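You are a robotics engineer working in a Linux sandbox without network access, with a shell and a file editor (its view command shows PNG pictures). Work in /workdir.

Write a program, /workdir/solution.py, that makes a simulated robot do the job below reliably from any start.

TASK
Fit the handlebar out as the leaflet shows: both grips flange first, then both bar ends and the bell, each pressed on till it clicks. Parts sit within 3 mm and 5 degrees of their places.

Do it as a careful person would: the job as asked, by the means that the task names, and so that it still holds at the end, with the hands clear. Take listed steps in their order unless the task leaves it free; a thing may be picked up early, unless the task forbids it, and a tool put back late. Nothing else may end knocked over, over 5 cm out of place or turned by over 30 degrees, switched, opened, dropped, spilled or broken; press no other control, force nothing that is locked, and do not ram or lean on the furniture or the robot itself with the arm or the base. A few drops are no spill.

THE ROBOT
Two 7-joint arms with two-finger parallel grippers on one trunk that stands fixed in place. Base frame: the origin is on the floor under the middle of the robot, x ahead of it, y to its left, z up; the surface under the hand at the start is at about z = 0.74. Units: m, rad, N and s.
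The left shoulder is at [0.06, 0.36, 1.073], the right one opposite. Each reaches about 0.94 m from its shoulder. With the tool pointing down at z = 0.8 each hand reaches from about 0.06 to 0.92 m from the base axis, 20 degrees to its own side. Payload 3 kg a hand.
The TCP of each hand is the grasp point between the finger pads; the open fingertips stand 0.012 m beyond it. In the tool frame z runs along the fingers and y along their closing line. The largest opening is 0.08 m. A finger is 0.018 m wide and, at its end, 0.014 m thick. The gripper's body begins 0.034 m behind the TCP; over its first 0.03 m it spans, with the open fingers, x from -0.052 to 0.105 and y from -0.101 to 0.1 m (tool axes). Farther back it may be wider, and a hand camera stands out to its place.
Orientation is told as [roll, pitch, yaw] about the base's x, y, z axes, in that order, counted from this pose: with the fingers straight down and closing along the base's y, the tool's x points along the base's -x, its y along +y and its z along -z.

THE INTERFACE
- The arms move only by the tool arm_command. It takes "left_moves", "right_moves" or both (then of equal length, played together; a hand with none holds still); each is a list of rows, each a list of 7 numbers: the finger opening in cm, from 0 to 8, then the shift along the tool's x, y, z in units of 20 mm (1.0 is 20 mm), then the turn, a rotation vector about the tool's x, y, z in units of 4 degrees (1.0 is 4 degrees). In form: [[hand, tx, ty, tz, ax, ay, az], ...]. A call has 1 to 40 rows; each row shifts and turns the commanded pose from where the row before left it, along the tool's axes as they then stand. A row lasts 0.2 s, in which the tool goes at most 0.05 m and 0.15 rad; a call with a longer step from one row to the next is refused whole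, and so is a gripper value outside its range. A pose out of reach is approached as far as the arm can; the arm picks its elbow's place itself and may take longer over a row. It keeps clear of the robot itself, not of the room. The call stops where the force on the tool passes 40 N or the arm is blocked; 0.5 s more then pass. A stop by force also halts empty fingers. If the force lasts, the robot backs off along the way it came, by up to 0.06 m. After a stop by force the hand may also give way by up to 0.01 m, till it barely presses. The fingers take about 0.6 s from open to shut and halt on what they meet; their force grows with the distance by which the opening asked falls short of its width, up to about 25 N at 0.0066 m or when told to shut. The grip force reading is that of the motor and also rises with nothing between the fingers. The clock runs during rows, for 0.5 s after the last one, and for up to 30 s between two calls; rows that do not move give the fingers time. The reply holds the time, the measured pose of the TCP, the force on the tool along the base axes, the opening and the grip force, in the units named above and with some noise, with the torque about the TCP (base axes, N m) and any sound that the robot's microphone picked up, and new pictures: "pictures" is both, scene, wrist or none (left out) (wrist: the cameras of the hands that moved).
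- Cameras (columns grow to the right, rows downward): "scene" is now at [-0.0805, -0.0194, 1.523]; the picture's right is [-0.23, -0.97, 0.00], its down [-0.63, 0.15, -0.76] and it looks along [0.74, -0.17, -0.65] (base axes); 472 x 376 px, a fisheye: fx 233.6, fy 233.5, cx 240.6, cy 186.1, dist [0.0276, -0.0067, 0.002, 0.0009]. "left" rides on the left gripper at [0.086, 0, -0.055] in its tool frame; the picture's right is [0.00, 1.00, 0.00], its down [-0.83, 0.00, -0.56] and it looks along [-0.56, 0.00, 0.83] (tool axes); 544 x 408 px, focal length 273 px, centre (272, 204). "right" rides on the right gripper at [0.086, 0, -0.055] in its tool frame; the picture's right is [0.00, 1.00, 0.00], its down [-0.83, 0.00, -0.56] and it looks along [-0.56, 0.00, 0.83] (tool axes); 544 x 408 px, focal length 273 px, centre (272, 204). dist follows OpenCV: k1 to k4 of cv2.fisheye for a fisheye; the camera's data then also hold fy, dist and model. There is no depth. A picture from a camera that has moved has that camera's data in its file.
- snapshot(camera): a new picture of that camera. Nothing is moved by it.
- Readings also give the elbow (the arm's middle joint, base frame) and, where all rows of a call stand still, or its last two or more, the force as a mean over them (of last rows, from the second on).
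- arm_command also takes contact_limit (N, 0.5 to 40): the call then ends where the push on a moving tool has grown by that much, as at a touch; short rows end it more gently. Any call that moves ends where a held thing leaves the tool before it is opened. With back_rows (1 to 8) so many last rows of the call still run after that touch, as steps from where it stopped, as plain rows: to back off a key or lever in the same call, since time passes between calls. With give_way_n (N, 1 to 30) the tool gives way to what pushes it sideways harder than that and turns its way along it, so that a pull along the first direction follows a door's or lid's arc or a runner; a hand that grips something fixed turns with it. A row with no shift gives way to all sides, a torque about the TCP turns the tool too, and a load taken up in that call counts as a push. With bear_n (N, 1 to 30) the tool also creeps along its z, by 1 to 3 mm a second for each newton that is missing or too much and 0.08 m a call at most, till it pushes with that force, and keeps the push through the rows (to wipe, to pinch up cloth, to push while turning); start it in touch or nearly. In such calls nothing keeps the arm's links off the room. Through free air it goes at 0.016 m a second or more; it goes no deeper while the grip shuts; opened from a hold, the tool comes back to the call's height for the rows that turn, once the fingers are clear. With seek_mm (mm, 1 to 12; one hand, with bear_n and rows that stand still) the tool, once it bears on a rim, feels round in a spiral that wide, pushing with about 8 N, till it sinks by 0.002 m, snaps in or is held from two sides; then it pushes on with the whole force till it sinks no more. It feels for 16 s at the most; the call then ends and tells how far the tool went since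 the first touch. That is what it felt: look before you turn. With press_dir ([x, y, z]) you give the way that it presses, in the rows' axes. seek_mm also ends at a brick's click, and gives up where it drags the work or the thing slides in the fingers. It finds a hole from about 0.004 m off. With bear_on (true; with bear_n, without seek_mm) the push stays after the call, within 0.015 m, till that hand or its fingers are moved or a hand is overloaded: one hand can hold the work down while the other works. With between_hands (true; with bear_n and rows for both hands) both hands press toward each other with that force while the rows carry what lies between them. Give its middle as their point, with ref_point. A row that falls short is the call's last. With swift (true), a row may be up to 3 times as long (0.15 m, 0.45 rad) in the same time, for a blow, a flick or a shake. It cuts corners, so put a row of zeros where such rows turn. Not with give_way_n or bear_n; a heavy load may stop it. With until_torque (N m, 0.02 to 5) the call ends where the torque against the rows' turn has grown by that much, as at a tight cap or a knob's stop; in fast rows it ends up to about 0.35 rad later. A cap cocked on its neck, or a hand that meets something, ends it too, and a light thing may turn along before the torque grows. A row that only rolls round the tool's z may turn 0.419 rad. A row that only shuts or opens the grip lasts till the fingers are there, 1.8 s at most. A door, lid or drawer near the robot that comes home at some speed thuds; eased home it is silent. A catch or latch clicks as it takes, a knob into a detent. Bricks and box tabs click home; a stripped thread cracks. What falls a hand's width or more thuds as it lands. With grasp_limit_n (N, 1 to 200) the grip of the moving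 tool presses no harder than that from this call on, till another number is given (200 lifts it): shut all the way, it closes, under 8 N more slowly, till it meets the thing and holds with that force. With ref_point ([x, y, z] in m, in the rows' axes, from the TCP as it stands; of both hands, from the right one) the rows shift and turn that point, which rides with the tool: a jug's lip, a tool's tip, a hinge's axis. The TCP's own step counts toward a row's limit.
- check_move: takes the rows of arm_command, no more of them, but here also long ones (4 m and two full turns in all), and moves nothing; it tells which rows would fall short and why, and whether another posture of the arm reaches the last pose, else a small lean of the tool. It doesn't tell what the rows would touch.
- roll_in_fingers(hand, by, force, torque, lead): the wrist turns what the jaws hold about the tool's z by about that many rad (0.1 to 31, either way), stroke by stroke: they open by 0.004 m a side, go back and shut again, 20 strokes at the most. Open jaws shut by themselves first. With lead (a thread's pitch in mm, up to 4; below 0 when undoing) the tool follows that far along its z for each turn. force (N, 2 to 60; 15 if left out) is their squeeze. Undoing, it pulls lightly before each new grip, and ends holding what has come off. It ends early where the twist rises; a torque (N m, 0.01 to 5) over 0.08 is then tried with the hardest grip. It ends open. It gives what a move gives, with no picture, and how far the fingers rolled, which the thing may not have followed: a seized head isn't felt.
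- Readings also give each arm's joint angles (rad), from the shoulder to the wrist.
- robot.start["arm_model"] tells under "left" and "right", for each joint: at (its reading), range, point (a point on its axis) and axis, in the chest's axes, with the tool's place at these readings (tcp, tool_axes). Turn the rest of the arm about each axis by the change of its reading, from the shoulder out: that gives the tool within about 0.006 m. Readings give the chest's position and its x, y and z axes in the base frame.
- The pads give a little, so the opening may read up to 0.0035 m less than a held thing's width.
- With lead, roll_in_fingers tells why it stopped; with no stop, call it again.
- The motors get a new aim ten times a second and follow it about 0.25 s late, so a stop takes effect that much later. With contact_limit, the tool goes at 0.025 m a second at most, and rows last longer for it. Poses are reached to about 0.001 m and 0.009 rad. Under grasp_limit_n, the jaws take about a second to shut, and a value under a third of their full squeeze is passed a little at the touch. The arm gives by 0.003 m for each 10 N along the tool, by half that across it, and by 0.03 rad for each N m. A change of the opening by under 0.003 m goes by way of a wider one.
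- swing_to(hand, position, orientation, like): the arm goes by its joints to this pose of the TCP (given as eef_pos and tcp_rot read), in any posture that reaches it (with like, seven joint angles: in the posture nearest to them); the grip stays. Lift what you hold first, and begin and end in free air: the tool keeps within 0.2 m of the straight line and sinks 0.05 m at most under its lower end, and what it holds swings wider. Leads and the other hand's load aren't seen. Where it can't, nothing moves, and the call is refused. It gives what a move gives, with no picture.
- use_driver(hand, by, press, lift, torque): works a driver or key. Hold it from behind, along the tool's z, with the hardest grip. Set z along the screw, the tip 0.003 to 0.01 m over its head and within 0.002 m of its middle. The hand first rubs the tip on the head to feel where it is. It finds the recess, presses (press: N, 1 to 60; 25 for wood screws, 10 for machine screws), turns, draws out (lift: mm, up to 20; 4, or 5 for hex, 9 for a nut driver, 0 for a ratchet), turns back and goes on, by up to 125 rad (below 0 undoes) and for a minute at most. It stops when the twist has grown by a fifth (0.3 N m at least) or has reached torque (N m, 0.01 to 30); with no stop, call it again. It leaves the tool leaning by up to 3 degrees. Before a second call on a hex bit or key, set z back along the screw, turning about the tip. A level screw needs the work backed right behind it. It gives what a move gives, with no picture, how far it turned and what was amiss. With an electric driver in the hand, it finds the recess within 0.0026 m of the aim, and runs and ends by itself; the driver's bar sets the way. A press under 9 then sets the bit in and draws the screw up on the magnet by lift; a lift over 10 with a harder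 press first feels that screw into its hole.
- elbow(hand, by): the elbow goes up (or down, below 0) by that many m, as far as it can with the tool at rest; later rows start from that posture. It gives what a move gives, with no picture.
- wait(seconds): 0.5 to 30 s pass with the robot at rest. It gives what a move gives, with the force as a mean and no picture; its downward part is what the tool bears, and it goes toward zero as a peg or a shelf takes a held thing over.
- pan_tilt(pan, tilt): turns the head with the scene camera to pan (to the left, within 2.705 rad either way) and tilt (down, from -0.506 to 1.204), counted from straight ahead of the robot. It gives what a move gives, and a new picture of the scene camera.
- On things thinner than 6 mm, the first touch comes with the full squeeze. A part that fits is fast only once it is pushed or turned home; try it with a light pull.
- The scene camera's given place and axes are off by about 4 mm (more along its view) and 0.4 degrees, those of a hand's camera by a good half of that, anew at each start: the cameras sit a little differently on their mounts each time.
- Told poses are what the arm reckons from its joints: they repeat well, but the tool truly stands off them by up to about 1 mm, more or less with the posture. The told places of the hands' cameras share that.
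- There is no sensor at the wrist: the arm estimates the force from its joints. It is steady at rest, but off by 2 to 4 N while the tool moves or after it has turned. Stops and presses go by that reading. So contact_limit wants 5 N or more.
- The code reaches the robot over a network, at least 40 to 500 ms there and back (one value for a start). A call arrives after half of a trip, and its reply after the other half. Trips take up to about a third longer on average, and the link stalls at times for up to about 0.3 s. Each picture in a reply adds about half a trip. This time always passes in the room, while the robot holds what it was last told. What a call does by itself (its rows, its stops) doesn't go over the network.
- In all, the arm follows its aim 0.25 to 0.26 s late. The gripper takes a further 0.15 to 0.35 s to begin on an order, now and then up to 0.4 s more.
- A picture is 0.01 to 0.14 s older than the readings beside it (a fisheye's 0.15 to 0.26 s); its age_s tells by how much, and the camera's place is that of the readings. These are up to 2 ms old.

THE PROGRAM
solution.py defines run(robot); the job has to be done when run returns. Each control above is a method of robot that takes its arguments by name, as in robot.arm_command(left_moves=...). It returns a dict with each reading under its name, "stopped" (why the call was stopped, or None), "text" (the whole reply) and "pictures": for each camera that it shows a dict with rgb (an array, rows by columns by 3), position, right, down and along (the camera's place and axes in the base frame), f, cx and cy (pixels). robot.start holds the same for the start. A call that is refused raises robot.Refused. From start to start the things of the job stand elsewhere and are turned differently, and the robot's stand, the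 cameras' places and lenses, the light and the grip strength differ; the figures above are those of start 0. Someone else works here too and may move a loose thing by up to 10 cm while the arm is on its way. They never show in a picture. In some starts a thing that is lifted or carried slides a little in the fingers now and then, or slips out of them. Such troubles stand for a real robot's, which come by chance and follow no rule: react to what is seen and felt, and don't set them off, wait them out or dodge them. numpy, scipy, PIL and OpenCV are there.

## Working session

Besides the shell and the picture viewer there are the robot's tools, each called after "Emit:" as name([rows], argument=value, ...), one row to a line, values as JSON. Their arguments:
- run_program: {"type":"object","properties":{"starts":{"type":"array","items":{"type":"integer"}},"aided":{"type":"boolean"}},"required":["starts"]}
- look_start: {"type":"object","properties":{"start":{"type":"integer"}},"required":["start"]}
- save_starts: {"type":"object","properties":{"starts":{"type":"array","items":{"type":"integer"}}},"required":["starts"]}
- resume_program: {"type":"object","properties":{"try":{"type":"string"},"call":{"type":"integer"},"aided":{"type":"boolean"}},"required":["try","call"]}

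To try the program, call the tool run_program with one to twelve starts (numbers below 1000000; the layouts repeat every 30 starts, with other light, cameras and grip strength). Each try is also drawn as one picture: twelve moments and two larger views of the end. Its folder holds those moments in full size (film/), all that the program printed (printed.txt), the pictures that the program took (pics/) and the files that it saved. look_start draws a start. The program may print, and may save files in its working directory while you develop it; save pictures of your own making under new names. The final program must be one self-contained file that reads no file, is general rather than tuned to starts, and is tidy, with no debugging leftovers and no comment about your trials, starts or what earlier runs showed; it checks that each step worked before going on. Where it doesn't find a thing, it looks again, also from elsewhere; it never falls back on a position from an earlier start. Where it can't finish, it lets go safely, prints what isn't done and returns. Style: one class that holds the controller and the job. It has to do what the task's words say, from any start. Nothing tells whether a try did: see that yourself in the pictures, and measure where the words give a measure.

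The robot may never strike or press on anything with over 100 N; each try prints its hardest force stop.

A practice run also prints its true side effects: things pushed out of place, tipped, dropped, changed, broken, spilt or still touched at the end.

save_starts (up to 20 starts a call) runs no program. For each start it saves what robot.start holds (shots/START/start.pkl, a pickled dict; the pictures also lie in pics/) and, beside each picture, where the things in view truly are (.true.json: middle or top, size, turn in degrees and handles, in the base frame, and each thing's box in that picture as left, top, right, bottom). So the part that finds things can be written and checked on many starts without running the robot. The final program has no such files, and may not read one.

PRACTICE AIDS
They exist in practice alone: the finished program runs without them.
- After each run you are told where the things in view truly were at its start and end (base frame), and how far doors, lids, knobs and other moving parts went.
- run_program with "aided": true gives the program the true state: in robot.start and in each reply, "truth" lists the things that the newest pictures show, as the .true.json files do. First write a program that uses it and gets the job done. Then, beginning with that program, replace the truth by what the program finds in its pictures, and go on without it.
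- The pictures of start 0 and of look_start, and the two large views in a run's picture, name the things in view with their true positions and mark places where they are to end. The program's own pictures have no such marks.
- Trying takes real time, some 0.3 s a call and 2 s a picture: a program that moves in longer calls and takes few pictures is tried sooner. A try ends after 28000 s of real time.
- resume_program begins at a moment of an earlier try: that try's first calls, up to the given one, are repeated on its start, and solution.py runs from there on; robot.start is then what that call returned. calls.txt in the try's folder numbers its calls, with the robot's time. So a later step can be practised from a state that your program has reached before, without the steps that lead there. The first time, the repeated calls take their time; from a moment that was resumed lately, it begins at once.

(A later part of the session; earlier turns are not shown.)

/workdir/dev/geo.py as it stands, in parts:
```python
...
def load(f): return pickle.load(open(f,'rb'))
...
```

```bash
cd /workdir; cut -c1-900 runs/008_start0/printed.txt | head -60
```

```text
left [[0.6, 0.2, 0.95]] 0.25 {'stopped': None, 'text': 'every row is in reach', 'every row is in reach': '', 'truth': [{'name': 'orange handlebar grip', 'centre': [0.486, 0.15, 0.775], 'size': [0.04, 0.038, 0.12], 'yaw': -80.0, 'tilt': 90, 'foot_top_z': [0.755, 0.795]}, {'name': 'black bar end', 'centre': [0.486, 0.298, 0.775], 'size': [0.031, 0.031, 0.031], 'yaw': -90.0, 'tilt': 90, 'foot_top_z': [0.76, 0.791]}, {'name': 'orange handlebar grip', 'centre': [0.486, -0.19, 0.775], 'size': [0.04, 0.038, 0.12], 'yaw': -100.0, 'tilt': 90, 'foot_top_z': [0.755, 0.795]}, {'name': 'black bar end', 'centre': [0.486, -0.337, 0.775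], 'size': [0.031, 0.031, 0.031], 'yaw': -90.0, 'tilt': 90, 'foot_top_z': [0.76, 0.791]}, {'name': 'brass bell', 'centre': [0.417, 0.04, 0.768], 'size': [0.04, 0.04, 0.032], 'yaw': 69.0, 'tilt': 0, 'foot_top_z': [0.752, 0.784]}, {'name': 'silver handlebar', 'centre': [0.6
left [[0.6, 0.2, 0.95], [1.0, 0.2, 0.95], [0.6, 0.2, 0.95]] 1.07 {'stopped': None, 'text': 'left hand would fall short: row 2, 3 (row 2: the arm is stretched; short by 0.154 m and 0.0 rad; another posture of the arm reaches the last pose)', 'left hand would fall short': 'row 2, 3 (row 2: the arm is stretched; short by 0.154 m and 0.0 rad; another posture of the arm reaches the last pose)', 'truth': [{'name': 'orange handlebar grip', 'centre': [0.486, 0.15, 0.775], 'size': [0.04, 0.038, 0.12], 'yaw': -80.0, 'tilt': 90, 'foot_top_z': [0.755, 0.795]}, {'name': 'black bar end', 'centre': [0.486, 0.298, 0.775], 'size': [0.031, 0.031, 0.031], 'yaw': -90.0, 'tilt': 90, 'foot_top_z': [0.76, 0.791]}, {'name': 'orange handlebar grip', 'centre': [0.486, -0.19, 0.775], 'size': [0.04, 0.038, 0.12], 'yaw': -100.0, 'tilt': 90, 'foot_top_z': [0.755, 0.795]}, {'name': 'black bar end', 'centre': [0.486, -
left [[0.626, 0.03, 0.95], [0.626, 0.03, 0.8]] 0.26 {'stopped': None, 'text': 'every row is in reach', 'every row is in reach': '', 'truth': [{'name': 'orange handlebar grip', 'centre': [0.486, 0.15, 0.775], 'size': [0.04, 0.038, 0.12], 'yaw': -80.0, 'tilt': 90, 'foot_top_z': [0.755, 0.795]}, {'name': 'black bar end', 'centre': [0.486, 0.298, 0.775], 'size': [0.031, 0.031, 0.031], 'yaw': -90.0, 'tilt': 90, 'foot_top_z': [0.76, 0.791]}, {'name': 'orange handlebar grip', 'centre': [0.486, -0.19, 0.775], 'size': [0.04, 0.038, 0.12], 'yaw': -100.0, 'tilt': 90, 'foot_top_z': [0.755, 0.795]}, {'name': 'black bar end', 'centre':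 [0.486, -0.337, 0.775], 'size': [0.031, 0.031, 0.031], 'yaw': -90.0, 'tilt': 90, 'foot_top_z': [0.76, 0.791]}, {'name': 'brass bell', 'centre': [0.417, 0.04, 0.768], 'size': [0.04, 0.04, 0.032], 'yaw': 69.0, 'tilt': 0, 'foot_top_z': [0.752, 0.784]}, {'name': 'silver han
left [[0.626, 0.03, 0.95], [0.626, 0.03, 0.8]] 0.24 {'stopped': None, 'text': 'every row is in reach', 'every row is in reach': '', 'truth': [{'name': 'orange handlebar grip', 'centre': [0.486, 0.15, 0.775], 'size': [0.04, 0.038, 0.12], 'yaw': -80.0, 'tilt': 90, 'foot_top_z': [0.755, 0.795]}, {'name': 'black bar end', 'centre': [0.486, 0.298, 0.775], 'size': [0.031, 0.031, 0.031], 'yaw': -90.0, 'tilt': 90, 'foot_top_z': [0.76, 0.791]}, {'name': 'orange handlebar grip', 'centre': [0.486, -0.19, 0.775], 'size': [0.04, 0.038, 0.12], 'yaw': -100.0, 'tilt': 90, 'foot_top_z': [0.755, 0.795]}, {'name': 'black bar end', 'centre': [0.486, -0.337, 0.775], 'size': [0.031, 0.031, 0.031], 'yaw': -90.0, 'tilt': 90, 'foot_top_z': [0.76, 0.791]}, {'name': 'brass bell', 'centre': [0.417, 0.04, 0.768], 'size': [0.04, 0.04, 0.032], 'yaw': 69.0, 'tilt': 0, 'foot_top_z': [0.752, 0.784]}, {'name': 'silver han
left [[0.626, 0.03, 0.95], [0.626, 0.03, 0.8]] 0.83 {'stopped': None, 'text': 'left hand would fall short: row 1, 2 (row 1: joint 7 at its end (1 is at the shoulder); short by 0.006 m and 0.052 rad; another posture of the arm reaches the last pose)', 'left hand would fall short': 'row 1, 2 (row 1: joint 7 at its end (1 is at the shoulder); short by 0.006 m and 0.052 rad; another posture of the arm reaches the last pose)', 'truth': [{'name': 'orange handlebar grip', 'centre': [0.486, 0.15, 0.775], 'size': [0.04, 0.038, 0.12], 'yaw': -80.0, 'tilt': 90, 'foot_top_z': [0.755, 0.795]}, {'name': 'black bar end', 'centre': [0.486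, 0.298, 0.775], 'size': [0.031, 0.031, 0.031], 'yaw': -90.0, 'tilt': 90, 'foot_top_z': [0.76, 0.791]}, {'name': 'orange handlebar grip', 'centre': [0.486, -0.19, 0.775], 'size': [0.04, 0.038, 0.12], 'yaw': -100.0, 'tilt': 90, 'foot_top_z': [0.755, 0.795]}, {'name': 'bl
left [[0.486, 0.05, 0.95], [0.486, 0.05, 0.8]] 0.26 {'stopped': None, 'text': 'every row is in reach', 'every row is in reach': '', 'truth': [{'name': 'orange handlebar grip', 'centre': [0.486, 0.15, 0.775], 'size': [0.04, 0.038, 0.12], 'yaw': -80.0, 'tilt': 90, 'foot_top_z': [0.755, 0.795]}, {'name': 'black bar end', 'centre': [0.486, 0.298, 0.775], 'size': [0.031, 0.031, 0.031], 'yaw': -90.0, 'tilt': 90, 'foot_top_z': [0.76, 0.791]}, {'name': 'orange handlebar grip', 'centre': [0.486, -0.19, 0.775], 'size': [0.04, 0.038, 0.12], 'yaw': -100.0, 'tilt': 90, 'foot_top_z': [0.755, 0.795]}, {'name': 'black bar end', 'centre': [0.486, -0.337, 0.775], 'size': [0.031, 0.031, 0.031], 'yaw': -90.0, 'tilt': 90, 'foot_top_z': [0.76, 0.791]}, {'name': 'brass bell', 'centre': [0.417, 0.04, 0.768], 'size': [0.04, 0.04, 0.032], 'yaw': 69.0, 'tilt': 0, 'foot_top_z': [0.752, 0.784]}, {'name': 'silver han
left [[0.486, 0.05, 0.95], [0.486, 0.05, 0.8]] 0.69 {'stopped': None, 'text': 'every row is in reach', 'every row is in reach': '', 'truth': [{'name': 'orange handlebar grip', 'centre': [0.486, 0.15, 0.775], 'size': [0.04, 0.038, 0.12], 'yaw': -80.0, 'tilt': 90, 'foot_top_z': [0.755, 0.795]}, {'name': 'black bar end', 'centre': [0.486, 0.298, 0.775], 'size': [0.031, 0.031, 0.031], 'yaw': -90.0, 'tilt': 90, 'foot_top_z': [0.76, 0.791]}, {'name': 'orange handlebar grip', 'centre': [0.486, -0.19, 0.775], 'size': [0.04, 0.038, 0.12], 'yaw': -100.0, 'tilt': 90, 'foot_top_z': [0.755, 0.795]}, {'name': 'black bar end', 'centre':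 [0.486, -0.337, 0.775], 'size': [0.031, 0.031, 0.031], 'yaw': -90.0, 'tilt': 90, 'foot_top_z': [0.76, 0.791]}, {'name': 'brass bell', 'centre': [0.417, 0.04, 0.768], 'size': [0.04, 0.04, 0.032], 'yaw': 69.0, 'tilt': 0, 'foot_top_z': [0.752, 0.784]}, {'name': 'silver han
left [[0.486, 0.05, 0.95], [0.486, 0.05, 0.8]] 0.7 {'stopped': None, 'text': 'every row is in reach', 'every row is in reach': '', 'truth': [{'name': 'orange handlebar grip', 'centre': [0.486, 0.15, 0.775], 'size': [0.04, 0.038, 0.12], 'yaw': -80.0, 'tilt': 90, 'foot_top_z': [0.755, 0.795]}, {'name': 'black bar end', 'centre': [0.486, 0.298, 0.775], 'size': [0.031, 0.031, 0.031], 'yaw': -90.0, 'tilt': 90, 'foot_top_z': [0.76, 0.791]}, {'name': 'orange handlebar grip', 'centre': [0.486, -0.19, 0.775], 'size': [0.04, 0.038, 0.12], 'yaw': -100.0, 'tilt': 90, 'foot_top_z': [0.755, 0.795]}, {'name': 'black bar end', 'centre': [0.486, -0.337, 0.775], 'size': [0.031, 0.031, 0.031], 'yaw': -90.0, 'tilt': 90, 'foot_top_z': [0.76, 0.791]}, {'name': 'brass bell', 'centre': [0.417, 0.04, 0.768], 'size': [0.04, 0.04, 0.032], 'yaw': 69.0, 'tilt': 0, 'foot_top_z': [0.752, 0.784]}, {'name': 'silver hand
left [[0.776, 0.03, 0.95], [0.776, 0.03, 0.8]] 0.24 {'stopped': None, 'text': 'every row is in reach', 'every row is in reach': '', 'truth': [{'name': 'orange handlebar grip', 'centre': [0.486, 0.15, 0.775], 'size': [0.04, 0.038, 0.12], 'yaw': -80.0, 'tilt': 90, 'foot_top_z': [0.755, 0.795]}, {'name': 'black bar end', 'centre': [0.486, 0.298, 0.775], 'size': [0.031, 0.031, 0.031], 'yaw': -90.0, 'tilt': 90, 'foot_top_z': [0.76, 0.791]}, {'name': 'orange handlebar grip', 'centre': [0.486, -0.19, 0.775], 'size': [0.04, 0.038, 0.12], 'yaw': -100.0, 'tilt': 90, 'foot_top_z': [0.755, 0.795]}, {'name': 'black bar end', 'centre':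 [0.486, -0.337, 0.775], 'size': [0.031, 0.031, 0.031], 'yaw': -90.0, 'tilt': 90, 'foot_top_z': [0.76, 0.791]}, {'name': 'brass bell', 'centre': [0.417, 0.04, 0.768], 'size': [0.04, 0.04, 0.032], 'yaw': 69.0, 'tilt': 0, 'foot_top_z': [0.752, 0.784]}, {'name': 'silver han
left [[0.776, 0.03, 0.95], [0.776, 0.03, 0.8]] 0.24 {'stopped': None, 'text': 'every row is in reach', 'every row is in reach': '', 'truth': [{'name': 'orange handlebar grip', 'centre': [0.486, 0.15, 0.775], 'size': [0.04, 0.038, 0.12], 'yaw': -80.0, 'tilt': 90, 'foot_top_z': [0.755, 0.795]}, {'name': 'black bar end', 'centre': [0.486, 0.298, 0.775], 'size': [0.031, 0.031, 0.031], 'yaw': -90.0, 'tilt': 90, 'foot_top_z': [0.76, 0.791]}, {'name': 'orange handlebar grip', 'centre': [0.486, -0.19, 0.775], 'size': [0.04, 0.038, 0.12], 'yaw': -100.0, 'tilt': 90, 'foot_top_z': [0.755, 0.795]}, {'name': 'black bar end', 'centre': [0.486, -0.337, 0.775], 'size': [0.031, 0.031, 0.031], 'yaw': -90.0, 'tilt': 90, 'foot_top_z': [0.76, 0.791]}, {'name': 'brass bell', 'centre': [0.417, 0.04, 0.768], 'size': [0.04, 0.04, 0.032], 'yaw': 69.0, 'tilt': 0, 'foot_top_z': [0.752, 0.784]}, {'name': 'silver han
left [[0.776, 0.03, 0.95], [0.776, 0.03, 0.8]] 0.77 {'stopped': None, 'text': 'left hand would fall short: row 1, 2 (row 1: joint 7 at its end (1 is at the shoulder); short by 0.033 m and 0.209 rad; another posture of the arm reaches the last pose)', 'left hand would fall short': 'row 1, 2 (row 1: joint 7 at its end (1 is at the shoulder); short by 0.033 m and 0.209 rad; another posture of the arm reaches the last pose)', 'truth': [{'name': 'orange handlebar grip', 'centre': [0.486, 0.15, 0.775], 'size': [0.04, 0.038, 0.12], 'yaw': -80.0, 'tilt': 90, 'foot_top_z': [0.755, 0.795]}, {'name': 'black bar end', 'centre': [0.486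, 0.298, 0.775], 'size': [0.031, 0.031, 0.031], 'yaw': -90.0, 'tilt': 90, 'foot_top_z': [0.76, 0.791]}, {'name': 'orange handlebar grip', 'centre': [0.486, -0.19, 0.775], 'size': [0.04, 0.038, 0.12], 'yaw': -100.0, 'tilt': 90, 'foot_top_z': [0.755, 0.795]}, {'name': 'bl
left [[0.776, 0.35, 0.95], [0.776, 0.35, 0.8]] 0.31 {'stopped': None, 'text': 'every row is in reach', 'every row is in reach': '', 'truth': [{'name': 'orange handlebar grip', 'centre': [0.486, 0.15, 0.775], 'size': [0.04, 0.038, 0.12], 'yaw': -80.0, 'tilt': 90, 'foot_top_z': [0.755, 0.795]}, {'name': 'black bar end', 'centre': [0.486, 0.298, 0.775], 'size': [0.031, 0.031, 0.031], 'yaw': -90.0, 'tilt': 90, 'foot_top_z': [0.76, 0.791]}, {'name': 'orange handlebar grip', 'centre': [0.486, -0.19, 0.775], 'size': [0.04, 0.038, 0.12], 'yaw': -100.0, 'tilt': 90, 'foot_top_z': [0.755, 0.795]}, {'name': 'black bar end', 'centre': [0.486, -0.337, 0.775], 'size': [0.031, 0.031, 0.031], 'yaw': -90.0, 'tilt': 90, 'foot_top_z': [0.76, 0.791]}, {'name': 'brass bell', 'centre': [0.417, 0.04, 0.768], 'size': [0.04, 0.04, 0.032], 'yaw': 69.0, 'tilt': 0, 'foot_top_z': [0.752, 0.784]}, {'name': 'silver han
left [[0.776, 0.35, 0.95], [0.776, 0.35, 0.8]] 0.23 {'stopped': None, 'text': 'every row is in reach', 'every row is in reach': '', 'truth': [{'name': 'orange handlebar grip', 'centre': [0.486, 0.15, 0.775], 'size': [0.04, 0.038, 0.12], 'yaw': -80.0, 'tilt': 90, 'foot_top_z': [0.755, 0.795]}, {'name': 'black bar end', 'centre': [0.486, 0.298, 0.775], 'size': [0.031, 0.031, 0.031], 'yaw': -90.0, 'tilt': 90, 'foot_top_z': [0.76, 0.791]}, {'name': 'orange handlebar grip', 'centre': [0.486, -0.19, 0.775], 'size': [0.04, 0.038, 0.12], 'yaw': -100.0, 'tilt': 90, 'foot_top_z': [0.755, 0.795]}, {'name': 'black bar end', 'centre':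 [0.486, -0.337, 0.775], 'size': [0.031, 0.031, 0.031], 'yaw': -90.0, 'tilt': 90, 'foot_top_z': [0.76, 0.791]}, {'name': 'brass bell', 'centre': [0.417, 0.04, 0.768], 'size': [0.04, 0.04, 0.032], 'yaw': 69.0, 'tilt': 0, 'foot_top_z': [0.752, 0.784]}, {'name': 'silver han
left [[0.776, 0.35, 0.95], [0.776, 0.35, 0.8]] 0.25 {'stopped': None, 'text': 'every row is in reach', 'every row is in reach': '', 'truth': [{'name': 'orange handlebar grip', 'centre': [0.486, 0.15, 0.775], 'size': [0.04, 0.038, 0.12], 'yaw': -80.0, 'tilt': 90, 'foot_top_z': [0.755, 0.795]}, {'name': 'black bar end', 'centre': [0.486, 0.298, 0.775], 'size': [0.031, 0.031, 0.031], 'yaw': -90.0, 'tilt': 90, 'foot_top_z': [0.76, 0.791]}, {'name': 'orange handlebar grip', 'centre': [0.486, -0.19, 0.775], 'size': [0.04, 0.038, 0.12], 'yaw': -100.0, 'tilt': 90, 'foot_top_z': [0.755, 0.795]}, {'name': 'black bar end', 'centre': [0.486, -0.337, 0.775], 'size': [0.031, 0.031, 0.031], 'yaw': -90.0, 'tilt': 90, 'foot_top_z': [0.76, 0.791]}, {'name': 'brass bell', 'centre': [0.417, 0.04, 0.768], 'size': [0.04, 0.04, 0.032], 'yaw': 69.0, 'tilt': 0, 'foot_top_z': [0.752, 0.784]}, {'name': 'silver han
left [[0.486, 0.4, 0.95], [0.486, 0.4, 0.8]] 0.21 {'stopped': None, 'text': 'every row is in reach', 'every row is in reach': '', 'truth': [{'name': 'orange handlebar grip', 'centre': [0.486, 0.15, 0.775], 'size': [0.04, 0.038, 0.12], 'yaw': -80.0, 'tilt': 90, 'foot_top_z': [0.755, 0.795]}, {'name': 'black bar end', 'centre': [0.486, 0.298, 0.775], 'size': [0.031, 0.031, 0.031], 'yaw': -90.0, 'tilt': 90, 'foot_top_z': [0.76, 0.791]}, {'name': 'orange handlebar grip', 'centre': [0.486, -0.19, 0.775], 'size': [0.04, 0.038, 0.12], 'yaw': -100.0, 'tilt': 90, 'foot_top_z': [0.755, 0.795]}, {'name': 'black bar end', 'centre':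 [0.486, -0.337, 0.775], 'size': [0.031, 0.031, 0.031], 'yaw': -90.0, 'tilt': 90, 'foot_top_z': [0.76, 0.791]}, {'name': 'brass bell', 'centre': [0.417, 0.04, 0.768], 'size': [0.04, 0.04, 0.032], 'yaw': 69.0, 'tilt': 0, 'foot_top_z': [0.752, 0.784]}, {'name': 'silver handl
left [[0.486, 0.4, 0.95], [0.486, 0.4, 0.8]] 0.23 {'stopped': None, 'text': 'every row is in reach', 'every row is in reach': '', 'truth': [{'name': 'orange handlebar grip', 'centre': [0.486, 0.15, 0.775], 'size': [0.04, 0.038, 0.12], 'yaw': -80.0, 'tilt': 90, 'foot_top_z': [0.755, 0.795]}, {'name': 'black bar end', 'centre': [0.486, 0.298, 0.775], 'size': [0.031, 0.031, 0.031], 'yaw': -90.0, 'tilt': 90, 'foot_top_z': [0.76, 0.791]}, {'name': 'orange handlebar grip', 'centre': [0.486, -0.19, 0.775], 'size': [0.04, 0.038, 0.12], 'yaw': -100.0, 'tilt': 90, 'foot_top_z': [0.755, 0.795]}, {'name': 'black bar end', 'centre': [0.486, -0.337, 0.775], 'size': [0.031, 0.031, 0.031], 'yaw': -90.0, 'tilt': 90, 'foot_top_z': [0.76, 0.791]}, {'name': 'brass bell', 'centre': [0.417, 0.04, 0.768], 'size': [0.04, 0.04, 0.032], 'yaw': 69.0, 'tilt': 0, 'foot_top_z': [0.752, 0.784]}, {'name': 'silver handl
left [[0.486, 0.4, 0.95], [0.486, 0.4, 0.8]] 0.25 {'stopped': None, 'text': 'every row is in reach', 'every row is in reach': '', 'truth': [{'name': 'orange handlebar grip', 'centre': [0.486, 0.15, 0.775], 'size': [0.04, 0.038, 0.12], 'yaw': -80.0, 'tilt': 90, 'foot_top_z': [0.755, 0.795]}, {'name': 'black bar end', 'centre': [0.486, 0.298, 0.775], 'size': [0.031, 0.031, 0.031], 'yaw': -90.0, 'tilt': 90, 'foot_top_z': [0.76, 0.791]}, {'name': 'orange handlebar grip', 'centre': [0.486, -0.19, 0.775], 'size': [0.04, 0.038, 0.12], 'yaw': -100.0, 'tilt': 90, 'foot_top_z': [0.755, 0.795]}, {'name': 'black bar end', 'centre':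 [0.486, -0.337, 0.775], 'size': [0.031, 0.031, 0.031], 'yaw': -90.0, 'tilt': 90, 'foot_top_z': [0.76, 0.791]}, {'name': 'brass bell', 'centre': [0.417, 0.04, 0.768], 'size': [0.04, 0.04, 0.032], 'yaw': 69.0, 'tilt': 0, 'foot_top_z': [0.752, 0.784]}, {'name': 'silver handl
< truncated lines 18-19 >
..., 'foot_top_z': [0.76, 0.791]}, {'name': 'orange handlebar grip', 'centre': [0.486, -0.19, 0.775], 'size': [0.04, 0.038, 0.12], 'yaw': -100.0, 'tilt': 90, 'foot_top_z': [0.755, 0.795]}, {'name': 'black bar end', 'centre': [0.486, -0.337, 0.775], 'size': [0.031, 0.031, 0.031], 'yaw': -90.0, 'tilt': 90, 'foot_top_z': [0.76, 0.791]}, {'name': 'brass bell', 'centre': [0.417, 0.04, 0.768], 'size': [0.04, 0.04, 0.032], 'yaw': 69.0, 'tilt': 0, 'foot_top_z': [0.752, 0.784]}, {'name': 'silver 
right [[0.626, -0.07, 0.95], [0.626, -0.07, 0.8]] 0.27 {'stopped': None, 'text': 'every row is in reach', 'every row is in reach': '', 'truth': [{'name': 'orange handlebar grip', 'centre': [0.486, 0.15, 0.775], 'size': [0.04, 0.038, 0.12], 'yaw': -80.0, 'tilt': 90, 'foot_top_z': [0.755, 0.795]}, {'name': 'black bar end', 'centre': [0.486, 0.298, 0.775], 'size': [0.031, 0.031, 0.031], 'yaw': -90.0, 'tilt': 90, 'foot_top_z': [0.76, 0.791]}, {'name': 'orange handlebar grip', 'centre': [0.486, -0.19, 0.775], 'size': [0.04, 0.038, 0.12], 'yaw': -100.0, 'tilt': 90, 'foot_top_z': [0.755, 0.795]}, {'name': 'black bar end', 'centre': [0.486, -0.337, 0.775], 'size': [0.031, 0.031, 0.031], 'yaw': -90.0, 'tilt': 90, 'foot_top_z': [0.76, 0.791]}, {'name': 'brass bell', 'centre': [0.417, 0.04, 0.768], 'size': [0.04, 0.04, 0.032], 'yaw': 69.0, 'tilt': 0, 'foot_top_z': [0.752, 0.784]}, {'name': 'silver 
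right [[0.486, -0.09, 0.95], [0.486, -0.09, 0.8]] 0.77 {'stopped': None, 'text': 'every row is in reach', 'every row is in reach': '', 'truth': [{'name': 'orange handlebar grip', 'centre': [0.486, 0.15, 0.775], 'size': [0.04, 0.038, 0.12], 'yaw': -80.0, 'tilt': 90, 'foot_top_z': [0.755, 0.795]}, {'name': 'black bar end', 'centre': [0.486, 0.298, 0.775], 'size': [0.031, 0.031, 0.031], 'yaw': -90.0, 'tilt': 90, 'foot_top_z': [0.76, 0.791]}, {'name': 'orange handlebar grip', 'centre': [0.486, -0.19, 0.775], 'size': [0.04, 0.038, 0.12], 'yaw': -100.0, 'tilt': 90, 'foot_top_z': [0.755, 0.795]}, {'name': 'black bar end', 'centre': [0.486, -0.337, 0.775], 'size': [0.031, 0.031, 0.031], 'yaw': -90.0, 'tilt': 90, 'foot_top_z': [0.76, 0.791]}, {'name': 'brass bell', 'centre': [0.417, 0.04, 0.768], 'size': [0.04, 0.04, 0.032], 'yaw': 69.0, 'tilt': 0, 'foot_top_z': [0.752, 0.784]}, {'name': 'silver 
right [[0.486, -0.09, 0.95], [0.486, -0.09, 0.8]] 0.24 {'stopped': None, 'text': 'every row is in reach', 'every row is in reach': '', 'truth': [{'name': 'orange handlebar grip', 'centre': [0.486, 0.15, 0.775], 'size': [0.04, 0.038, 0.12], 'yaw': -80.0, 'tilt': 90, 'foot_top_z': [0.755, 0.795]}, {'name': 'black bar end', 'centre': [0.486, 0.298, 0.775], 'size': [0.031, 0.031, 0.031], 'yaw': -90.0, 'tilt': 90, 'foot_top_z': [0.76, 0.791]}, {'name': 'orange handlebar grip', 'centre': [0.486, -0.19, 0.775], 'size': [0.04, 0.038, 0.12], 'yaw': -100.0, 'tilt': 90, 'foot_top_z': [0.755, 0.795]}, {'name': 'black bar end', 'centre': [0.486, -0.337, 0.775], 'size': [0.031, 0.031, 0.031], 'yaw': -90.0, 'tilt': 90, 'foot_top_z': [0.76, 0.791]}, {'name': 'brass bell', 'centre': [0.417, 0.04, 0.768], 'size': [0.04, 0.04, 0.032], 'yaw': 69.0, 'tilt': 0, 'foot_top_z': [0.752, 0.784]}, {'name': 'silver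 
right [[0.486, -0.09, 0.95], [0.486, -0.09, 0.8]] 0.27 {'stopped': None, 'text': 'every row is in reach', 'every row is in reach': '', 'truth': [{'name': 'orange handlebar grip', 'centre': [0.486, 0.15, 0.775], 'size': [0.04, 0.038, 0.12], 'yaw': -80.0, 'tilt': 90, 'foot_top_z': [0.755, 0.795]}, {'name': 'black bar end', 'centre': [0.486, 0.298, 0.775], 'size': [0.031, 0.031, 0.031], 'yaw': -90.0, 'tilt': 90, 'foot_top_z': [0.76, 0.791]}, {'name': 'orange handlebar grip', 'centre': [0.486, -0.19, 0.775], 'size': [0.04, 0.038, 0.12], 'yaw': -100.0, 'tilt': 90, 'foot_top_z': [0.755, 0.795]}, {'name': 'black bar end', 'centre': [0.486, -0.337, 0.775], 'size': [0.031, 0.031, 0.031], 'yaw': -90.0, 'tilt': 90, 'foot_top_z': [0.76, 0.791]}, {'name': 'brass bell', 'centre': [0.417, 0.04, 0.768], 'size': [0.04, 0.04, 0.032], 'yaw': 69.0, 'tilt': 0, 'foot_top_z': [0.752, 0.784]}, {'name': 'silver 
right [[0.776, -0.07, 0.95], [0.776, -0.07, 0.8]] 0.25 {'stopped': None, 'text': 'every row is in reach', 'every row is in reach': '', 'truth': [{'name': 'orange handlebar grip', 'centre': [0.486, 0.15, 0.775], 'size': [0.04, 0.038, 0.12], 'yaw': -80.0, 'tilt': 90, 'foot_top_z': [0.755, 0.795]}, {'name': 'black bar end', 'centre': [0.486, 0.298, 0.775], 'size': [0.031, 0.031, 0.031], 'yaw': -90.0, 'tilt': 90, 'foot_top_z': [0.76, 0.791]}, {'name': 'orange handlebar grip', 'centre': [0.486, -0.19, 0.775], 'size': [0.04, 0.038, 0.12], 'yaw': -100.0, 'tilt': 90, 'foot_top_z': [0.755, 0.795]}, {'name': 'black bar end', 'centre': [0.486, -0.337, 0.775], 'size': [0.031, 0.031, 0.031], 'yaw': -90.0, 'tilt': 90, 'foot_top_z': [0.76, 0.791]}, {'name': 'brass bell', 'centre': [0.417, 0.04, 0.768], 'size': [0.04, 0.04, 0.032], 'yaw': 69.0, 'tilt': 0, 'foot_top_z': [0.752, 0.784]}, {'name': 'silver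 
right [[0.776, -0.07, 0.95], [0.776, -0.07, 0.8]] 0.24 {'stopped': None, 'text': 'every row is in reach', 'every row is in reach': '', 'truth': [{'name': 'orange handlebar grip', 'centre': [0.486, 0.15, 0.775], 'size': [0.04, 0.038, 0.12], 'yaw': -80.0, 'tilt': 90, 'foot_top_z': [0.755, 0.795]}, {'name': 'black bar end', 'centre': [0.486, 0.298, 0.775], 'size': [0.031, 0.031, 0.031], 'yaw': -90.0, 'tilt': 90, 'foot_top_z': [0.76, 0.791]}, {'name': 'orange handlebar grip', 'centre': [0.486, -0.19, 0.775], 'size': [0.04, 0.038, 0.12], 'yaw': -100.0, 'tilt': 90, 'foot_top_z': [0.755, 0.795]}, {'name': 'black bar end', 'centre': [0.486, -0.337, 0.775], 'size': [0.031, 0.031, 0.031], 'yaw': -90.0, 'tilt': 90, 'foot_top_z': [0.76, 0.791]}, {'name': 'brass bell', 'centre': [0.417, 0.04, 0.768], 'size': [0.04, 0.04, 0.032], 'yaw': 69.0, 'tilt': 0, 'foot_top_z': [0.752, 0.784]}, {'name': 'silver 
right [[0.776, -0.07, 0.95], [0.776, -0.07, 0.8]] 0.76 {'stopped': None, 'text': 'right hand would fall short: row 1, 2 (row 1: joint 7 at its end (1 is at the shoulder); short by 0.023 m and 0.122 rad; another posture of the arm reaches the last pose)', 'right hand would fall short': 'row 1, 2 (row 1: joint 7 at its end (1 is at the shoulder); short by 0.023 m and 0.122 rad; another posture of the arm reaches the last pose)', 'truth': [{'name': 'orange handlebar grip', 'centre': [0.486, 0.15, 0.775], 'size': [0.04, 0.038, 0.12], 'yaw': -80.0, 'tilt': 90, 'foot_top_z': [0.755, 0.795]}, {'name': 'black bar end', 'centre': [0.486, 0.298, 0.775], 'size': [0.031, 0.031, 0.031], 'yaw': -90.0, 'tilt': 90, 'foot_top_z': [0.76, 0.791]}, {'name': 'orange handlebar grip', 'centre': [0.486, -0.19, 0.775], 'size': [0.04, 0.038, 0.12], 'yaw': -100.0, 'tilt': 90, 'foot_top_z': [0.755, 0.795]}, {'name'
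right [[0.776, -0.39, 0.95], [0.776, -0.39, 0.8]] 0.24 {'stopped': None, 'text': 'every row is in reach', 'every row is in reach': '', 'truth': [{'name': 'orange handlebar grip', 'centre': [0.486, 0.15, 0.775], 'size': [0.04, 0.038, 0.12], 'yaw': -80.0, 'tilt': 90, 'foot_top_z': [0.755, 0.795]}, {'name': 'black bar end', 'centre': [0.486, 0.298, 0.775], 'size': [0.031, 0.031, 0.031], 'yaw': -90.0, 'tilt': 90, 'foot_top_z': [0.76, 0.791]}, {'name': 'orange handlebar grip', 'centre': [0.486, -0.19, 0.775], 'size': [0.04, 0.038, 0.12], 'yaw': -100.0, 'tilt': 90, 'foot_top_z': [0.755, 0.795]}, {'name': 'black bar end', 'centre': [0.486, -0.337, 0.775], 'size': [0.031, 0.031, 0.031], 'yaw': -90.0, 'tilt': 90, 'foot_top_z': [0.76, 0.791]}, {'name': 'brass bell', 'centre': [0.417, 0.04, 0.768], 'size': [0.04, 0.04, 0.032], 'yaw': 69.0, 'tilt': 0, 'foot_top_z': [0.752, 0.784]}, {'name': 'silver 
right [[0.776, -0.39, 0.95], [0.776, -0.39, 0.8]] 0.26 {'stopped': None, 'text': 'every row is in reach', 'every row is in reach': '', 'truth': [{'name': 'orange handlebar grip', 'centre': [0.486, 0.15, 0.775], 'size': [0.04, 0.038, 0.12], 'yaw': -80.0, 'tilt': 90, 'foot_top_z': [0.755, 0.795]}, {'name': 'black bar end', 'centre': [0.486, 0.298, 0.775], 'size': [0.031, 0.031, 0.031], 'yaw': -90.0, 'tilt': 90, 'foot_top_z': [0.76, 0.791]}, {'name': 'orange handlebar grip', 'centre': [0.486, -0.19, 0.775], 'size': [0.04, 0.038, 0.12], 'yaw': -100.0, 'tilt': 90, 'foot_top_z': [0.755, 0.795]}, {'name': 'black bar end', 'centre': [0.486, -0.337, 0.775], 'size': [0.031, 0.031, 0.031], 'yaw': -90.0, 'tilt': 90, 'foot_top_z': [0.76, 0.791]}, {'name': 'brass bell', 'centre': [0.417, 0.04, 0.768], 'size': [0.04, 0.04, 0.032], 'yaw': 69.0, 'tilt': 0, 'foot_top_z': [0.752, 0.784]}, {'name': 'silver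 
right [[0.776, -0.39, 0.95], [0.776, -0.39, 0.8]] 0.39 {'stopped': None, 'text': 'every row is in reach', 'every row is in reach': '', 'truth': [{'name': 'orange handlebar grip', 'centre': [0.486, 0.15, 0.775], 'size': [0.04, 0.038, 0.12], 'yaw': -80.0, 'tilt': 90, 'foot_top_z': [0.755, 0.795]}, {'name': 'black bar end', 'centre': [0.486, 0.298, 0.775], 'size': [0.031, 0.031, 0.031], 'yaw': -90.0, 'tilt': 90, 'foot_top_z': [0.76, 0.791]}, {'name': 'orange handlebar grip', 'centre': [0.486, -0.19, 0.775], 'size': [0.04, 0.038, 0.12], 'yaw': -100.0, 'tilt': 90, 'foot_top_z': [0.755, 0.795]}, {'name': 'black bar end', 'centre': [0.486, -0.337, 0.775], 'size': [0.031, 0.031, 0.031], 'yaw': -90.0, 'tilt': 90, 'foot_top_z': [0.76, 0.791]}, {'name': 'brass bell', 'centre': [0.417, 0.04, 0.768], 'size': [0.04, 0.04, 0.032], 'yaw': 69.0, 'tilt': 0, 'foot_top_z': [0.752, 0.784]}, {'name': 'silver 
right [[0.486, -0.44, 0.95], [0.486, -0.44, 0.8]] 0.25 {'stopped': None, 'text': 'every row is in reach', 'every row is in reach': '', 'truth': [{'name': 'orange handlebar grip', 'centre': [0.486, 0.15, 0.775], 'size': [0.04, 0.038, 0.12], 'yaw': -80.0, 'tilt': 90, 'foot_top_z': [0.755, 0.795]}, {'name': 'black bar end', 'centre': [0.486, 0.298, 0.775], 'size': [0.031, 0.031, 0.031], 'yaw': -90.0, 'tilt': 90, 'foot_top_z': [0.76, 0.791]}, {'name': 'orange handlebar grip', 'centre': [0.486, -0.19, 0.775], 'size': [0.04, 0.038, 0.12], 'yaw': -100.0, 'tilt': 90, 'foot_top_z': [0.755, 0.795]}, {'name': 'black bar end', 'centre': [0.486, -0.337, 0.775], 'size': [0.031, 0.031, 0.031], 'yaw': -90.0, 'tilt': 90, 'foot_top_z': [0.76, 0.791]}, {'name': 'brass bell', 'centre': [0.417, 0.04, 0.768], 'size': [0.04, 0.04, 0.032], 'yaw': 69.0, 'tilt': 0, 'foot_top_z': [0.752, 0.784]}, {'name': 'silver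 
right [[0.486, -0.44, 0.95], [0.486, -0.44, 0.8]] 0.24 {'stopped': None, 'text': 'every row is in reach', 'every row is in reach': '', 'truth': [{'name': 'orange handlebar grip', 'centre': [0.486, 0.15, 0.775], 'size': [0.04, 0.038, 0.12], 'yaw': -80.0, 'tilt': 90, 'foot_top_z': [0.755, 0.795]}, {'name': 'black bar end', 'centre': [0.486, 0.298, 0.775], 'size': [0.031, 0.031, 0.031], 'yaw': -90.0, 'tilt': 90, 'foot_top_z': [0.76, 0.791]}, {'name': 'orange handlebar grip', 'centre': [0.486, -0.19, 0.775], 'size': [0.04, 0.038, 0.12], 'yaw': -100.0, 'tilt': 90, 'foot_top_z': [0.755, 0.795]}, {'name': 'black bar end', 'centre': [0.486, -0.337, 0.775], 'size': [0.031, 0.031, 0.031], 'yaw': -90.0, 'tilt': 90, 'foot_top_z': [0.76, 0.791]}, {'name': 'brass bell', 'centre': [0.417, 0.04, 0.768], 'size': [0.04, 0.04, 0.032], 'yaw': 69.0, 'tilt': 0, 'foot_top_z': [0.752, 0.784]}, {'name': 'silver 
right [[0.486, -0.44, 0.95], [0.486, -0.44, 0.8]] 0.8 {'stopped': None, 'text': 'every row is in reach', 'every row is in reach': '', 'truth': [{'name': 'orange handlebar grip', 'centre': [0.486, 0.15, 0.775], 'size': [0.04, 0.038, 0.12], 'yaw': -80.0, 'tilt': 90, 'foot_top_z': [0.755, 0.795]}, {'name': 'black bar end', 'centre': [0.486, 0.298, 0.775], 'size': [0.031, 0.031, 0.031], 'yaw': -90.0, 'tilt': 90, 'foot_top_z': [0.76, 0.791]}, {'name': 'orange handlebar grip', 'centre': [0.486, -0.19, 0.775], 'size': [0.04, 0.038, 0.12], 'yaw': -100.0, 'tilt': 90, 'foot_top_z': [0.755, 0.795]}, {'name': 'black bar end', 'centre': [0.486, -0.337, 0.775], 'size': [0.031, 0.031, 0.031], 'yaw': -90.0, 'tilt': 90, 'foot_top_z': [0.76, 0.791]}, {'name': 'brass bell', 'centre': [0.417, 0.04, 0.768], 'size': [0.04, 0.04, 0.032], 'yaw': 69.0, 'tilt': 0, 'foot_top_z': [0.752, 0.784]}, {'name': 'silver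 h
{'left': {'at': [0.20316, -0.23719, 0.12915, 2.16316, 0.03159, 1.213, 0.3166], 'range': [[-2.86234, 2.86234], [-1.72788, 1.72788], [-2.86234, 2.86234], [0.10472, 3.03687], [-2.86234, 2.86234], [-0.57596, 3.12414], [-3.64774, 2.07694]], 'point': [[0.06, 0.36, 0.0], [0.06, 0.36, 0.0], [-0.0127, 0.375, 0.3072], [0.063, 0.3485, 0.3264], [0.4314, 0.2247, 0.2695], [0.4314, 0.2247, 0.2695], [0.5151, 0.1972, 0.1625]], 'axis': [[0.0, 0.0, -1.0], [0.2018, 0.9794, 0.0], [0.2301, -0.0474, -0.972], [0.3228, 0.946, 0.0303], [-0.8901, 0.2925, 0.3494], [0.3125, 0.9499, 0.0007], [-0.001, -0.0004, 1.0]], 'slides': [False, False, False, False, False, False, False], 'tcp': [0.5152, 0.1972, 0.0625], 'tool_axes': [[-1.0, 0.0012, -0.001], [0.0012, 1.0, 0.0004], [0.001, 0.0004, -1.0]]}, 'right': {'at': [0.14382, -0.4688, 0.11467, 2.29144, 0.05253, 1.31807, 0.23126], 'range': [[-2.86234, 2.86234], [-1.72788, 1.7
time_s: 0.0
left_eef_pos: [0.5151, 0.1973, 1.1356]
left_tcp_rot: [0.0, -0.002, 0.0]
left_wrist_force: [0.0, 0.0, 0.0]
left_torque: [0.0, 0.0, 0.0]
left_finger_gap: 0.0801
left_finger_force: 0.1
left_joint angles: [0.202, -0.237, 0.129, 2.162, 0.031, 1.213, 0.316]
left_elbow: [0.0631, 0.3491, 1.3991]
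right_eef_pos: [0.456, -0.2457, 1.168]
right_tcp_rot: [-0.001, 0.001, 0.002]
right_wrist_force: [0.0, 0.0, 0.0]
right_torque: [0.0, 0.0, 0.0]
right_finger_gap: 0.0801
right_finger_force: 0.1
right_joint angles: [0.143, -0.469, 0.115, 2.292, 0.052, 1.318, 0.232]
right_elbow: [-0.0099, -0.361, 1.3921]
chest position: [0.0, -0.0, 1.073]
chest axes: [[1.0, 0.0004, 0.0], [-0.0004, 1.0, 0.0], [0.0, 0.0, 1.0]]
head pan, tilt: [-0.227, 0.703]
t=6.8 left p [0.6258 0.0309 0.9698] err [-0.2  0.9 -0.2] rot [0.11 0.11 0.18] F [-5.0, 0.6, 7.8] T [0.15, -0.69, 0.19] gap 0.0801 0.0
t=6.8 right p [ 0.3998 -0.4504  1.0506] err [-0.2 -0.4  0.6] rot [-0.    0.06  0.17] F [0.9, 1.9, -0.3] T [-0.16, -0.11, -0.23] gap 0.0801 0.0
[0.604, 0.422, -0.086, 1.754, 0.044, 0.97, 2.075] [0.2319, 0.2499, 1.3279]
t=8.4 left p [0.4855 0.0501 0.9706] err [-0.5  0.1  0.6] rot [-0.11 -0.    0.01] F [-3.4, 0.4, 7.1] T [0.26, -0.55, 0.22] gap 0.0801 0.0
t=8.4 right p [ 0.4    -0.4503  1.0504] err [ 0.  -0.3  0.4] rot [-0.    0.06  0.11] F [1.5, 1.0, -0.3] T [0.0, -0.08, -0.2] gap 0.0801 0.1
[1.7, 0.14, -1.08, 2.264, 0.171, 0.817, 2.077] [0.1211, 0.2692, 1.3802]
t=11.6 left p [0.7755 0.0295 0.9706] err [-0.5 -0.5  0.6] rot [ 0.11  0.11 -0.1 ] F [-4.5, 0.7, 8.0] T [0.18, -0.56, 0.25] gap 0.0801 0.1
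```

```bash
cd /workdir; cat dev/dimfit.py; tail -30 dev/t5.py; python - <<'EOF'
import pickle
st=pickle.load(open('/workdir/shots/0/start.pkl','rb')); print(st.keys()); print(st['pictures']['left'].keys())
EOF
ls shots/0 shots/0/pics; head -c 600 shots/0/pics/*left.true.json
```

```text
from dv import *
from scipy.spatial import cKDTree
def dimfit(make,d0,groups,reaches=(4,3,2,1.5,1.5,1.5),dsig=1.0,spread=(.01,.1),show=True):
    """groups: list of (pose guess, views, spread); one pose each, dims (mm) shared"""
    d=np.array(d0,float); nd=len(d); P=[pose(g[0].p,g[0].R) for g in groups]; drift=np.zeros(nd+6*len(P))
    pri=np.r_[np.ones(nd)/np.asarray(dsig)**2,np.concatenate([np.repeat(g[2],6//len(g[2]))**-2. for g in groups])]
    for reach in reaches:
        Js=[];ms=[];ws=[]
        for gi,(at,g) in enumerate(zip(P,groups)):
            for v in g[1]:
                M=make(d); pts,n,off,con,ids=matches(M,at,v,reach)
                if not len(pts): continue
                J=np.zeros((len(pts),len(drift))); J[:,nd+6*gi:nd+6*gi+6]=jacobian(v,pts,n,at.p)
                st=np.clip(3*np.linalg.norm(at.p-v.eye)/v.f,MM,3*MM)
                for k in range(nd):
                    e=d.copy(); e[k]+=1e-4; q,_,_,i2=outline(make(e),at,v.eye,st)
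                    dist,j=cKDTree(np.c_[q,i2]).query(np.c_[pts,ids])
                    J[:,k]=((project(v,q[j])-project(v,pts))*n).sum(1)/1e-4*(dist<2e-6)
                Js.append(J);ms.append(off);ws.append(np.clip(con/12,0,1)**2/4)
        J=np.vstack(Js);m=np.concatenate(ms);w0=np.concatenate(ws); step=np.zeros(len(drift)); sc=max(.5,reach/3)
        for sh in(4,2,1.4,1,1):
            w=w0/(1+((m-J@step)/(sc*sh))**2)**2/sc**2; H=J.T*w@J+np.diag(pri)
            step=np.linalg.solve(H,J.T@(w*m)-pri*drift)
        drift+=step; d+=step[:nd]
        P=[pose(a.p+step[nd+6*i:nd+6*i+3],turn(step[nd+6*i+3:nd+6*i+6])@a.R) for i,a in enumerate(P)]
    if show: print('dims',d,'+-',np.sqrt(np.diag(np.linalg.inv(H)))[:nd],'inl',np.mean(abs(m-J@step)<.8))
    return d,P
def views(start,h,names,run='007',gap=.08):
    m=mount(start,h); return [mkview(load(f'runs/{run}_start{start}/snap_{n}_{h}.pkl'),m,gap) for n in names]
def truth(start,name):
    import json
    return [np.array(t['centre']) for t in json.load(open(f'shots/{start}/pics/000_scene.true.json'))['things'] if name in t['name']]
from dimfit import *
import json,colorsys
rows={k:[] for k in('grip','bell','bar end','board','wood','clamp')}
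for s in range(30):
    st=load(f'shots/{s}/start.pkl')
    for h in('left','right'):
        v=mkview(st['pictures'][h],mount(s,h),.08)
        T=json.load(open(f'shots/{s}/pics/000_{h}.true.json'))['things']
        g=[t['centre'] for t in json.load(open(f'shots/{s}/pics/000_scene.true.json'))['things'] if 'grip' in t['name']]
        if len(g)<2: continue
        c=np.mean(g,0)
        pts=[(k,t['centre']) for t in T for k in('grip','bell','bar end') if k in t['name']]+[('board',c+[.06,.35*(1 if h=='left' else -1),-.02]),('wood',c+[0,.48*(1 if h=='left' else -1),-.035]),('clamp',c+[.14,0,.103])]
        for k,p in pts:
            uv=project(v,np.array(p)).round().astype(int)
            if (uv<6).any() or uv[0]>538 or uv[1]>275: continue
            rows[k].append(np.median(v.image[uv[1]-4:uv[1]+5,uv[0]-4:uv[0]+5].reshape(-1,3),0))
for k,r in rows.items():
    r=np.array(r); hsv=cv2.cvtColor(r[None].astype(np.float32)/255,cv2.COLOR_RGB2HSV)[0]
    print(k,len(r),'H',np.percentile(hsv[:,0],[0,10,50,90,100]),'S',np.percentile(hsv[:,1],[0,10,50,90,100]),'V',np.percentile(hsv[:,2]*255,[0,10,50,90,100]))
dict_keys(['stopped', 'text', 'time_s', 'left_eef_pos', 'left_tcp_rot', 'left_wrist_force', 'left_torque', 'left_finger_gap', 'left_finger_force', 'left_joint angles', 'left_elbow', 'right_eef_pos', 'right_tcp_rot', 'right_wrist_force', 'right_torque', 'right_finger_gap', 'right_finger_force', 'right_joint angles', 'right_elbow', 'chest position', 'chest axes', 'head pan, tilt', 'pictures', 'arm_model'])
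dict_keys(['position', 'right', 'down', 'along', 'f', 'cx', 'cy', 'age_s', 'rgb'])
shots/0:
pics
start.pkl

shots/0/pics:
000_left.json
000_left.png
000_left.true.json
000_right.json
000_right.png
000_right.true.json
000_scene.json
000_scene.png
000_scene.true.json
{"time_s": 0.0, "things": [{"name": "orange handlebar grip", "centre": [0.486, 0.15, 0.775], "size": [0.04, 0.038, 0.12], "yaw": -80.0, "tilt": 90, "foot_top_z": [0.755, 0.795], "box": [190, 54, 282, 87]}, {"name": "black bar end", "centre": [0.486, 0.298, 0.775], "size": [0.031, 0.031, 0.031], "yaw": -90.0, "tilt": 90, "foot_top_z": [0.76, 0.791], "box": [333, 59, 360, 84]}, {"name": "orange handlebar grip", "centre": [0.486, -0.19, 0.775], "size": [0.04, 0.038, 0.12], "yaw": -100.0, "tilt": 90, "foot_top_z": [0.755, 0.795], "box": [0, 53, 45, 86]}, {"name": "black bar end", "centre": [0.486,
```

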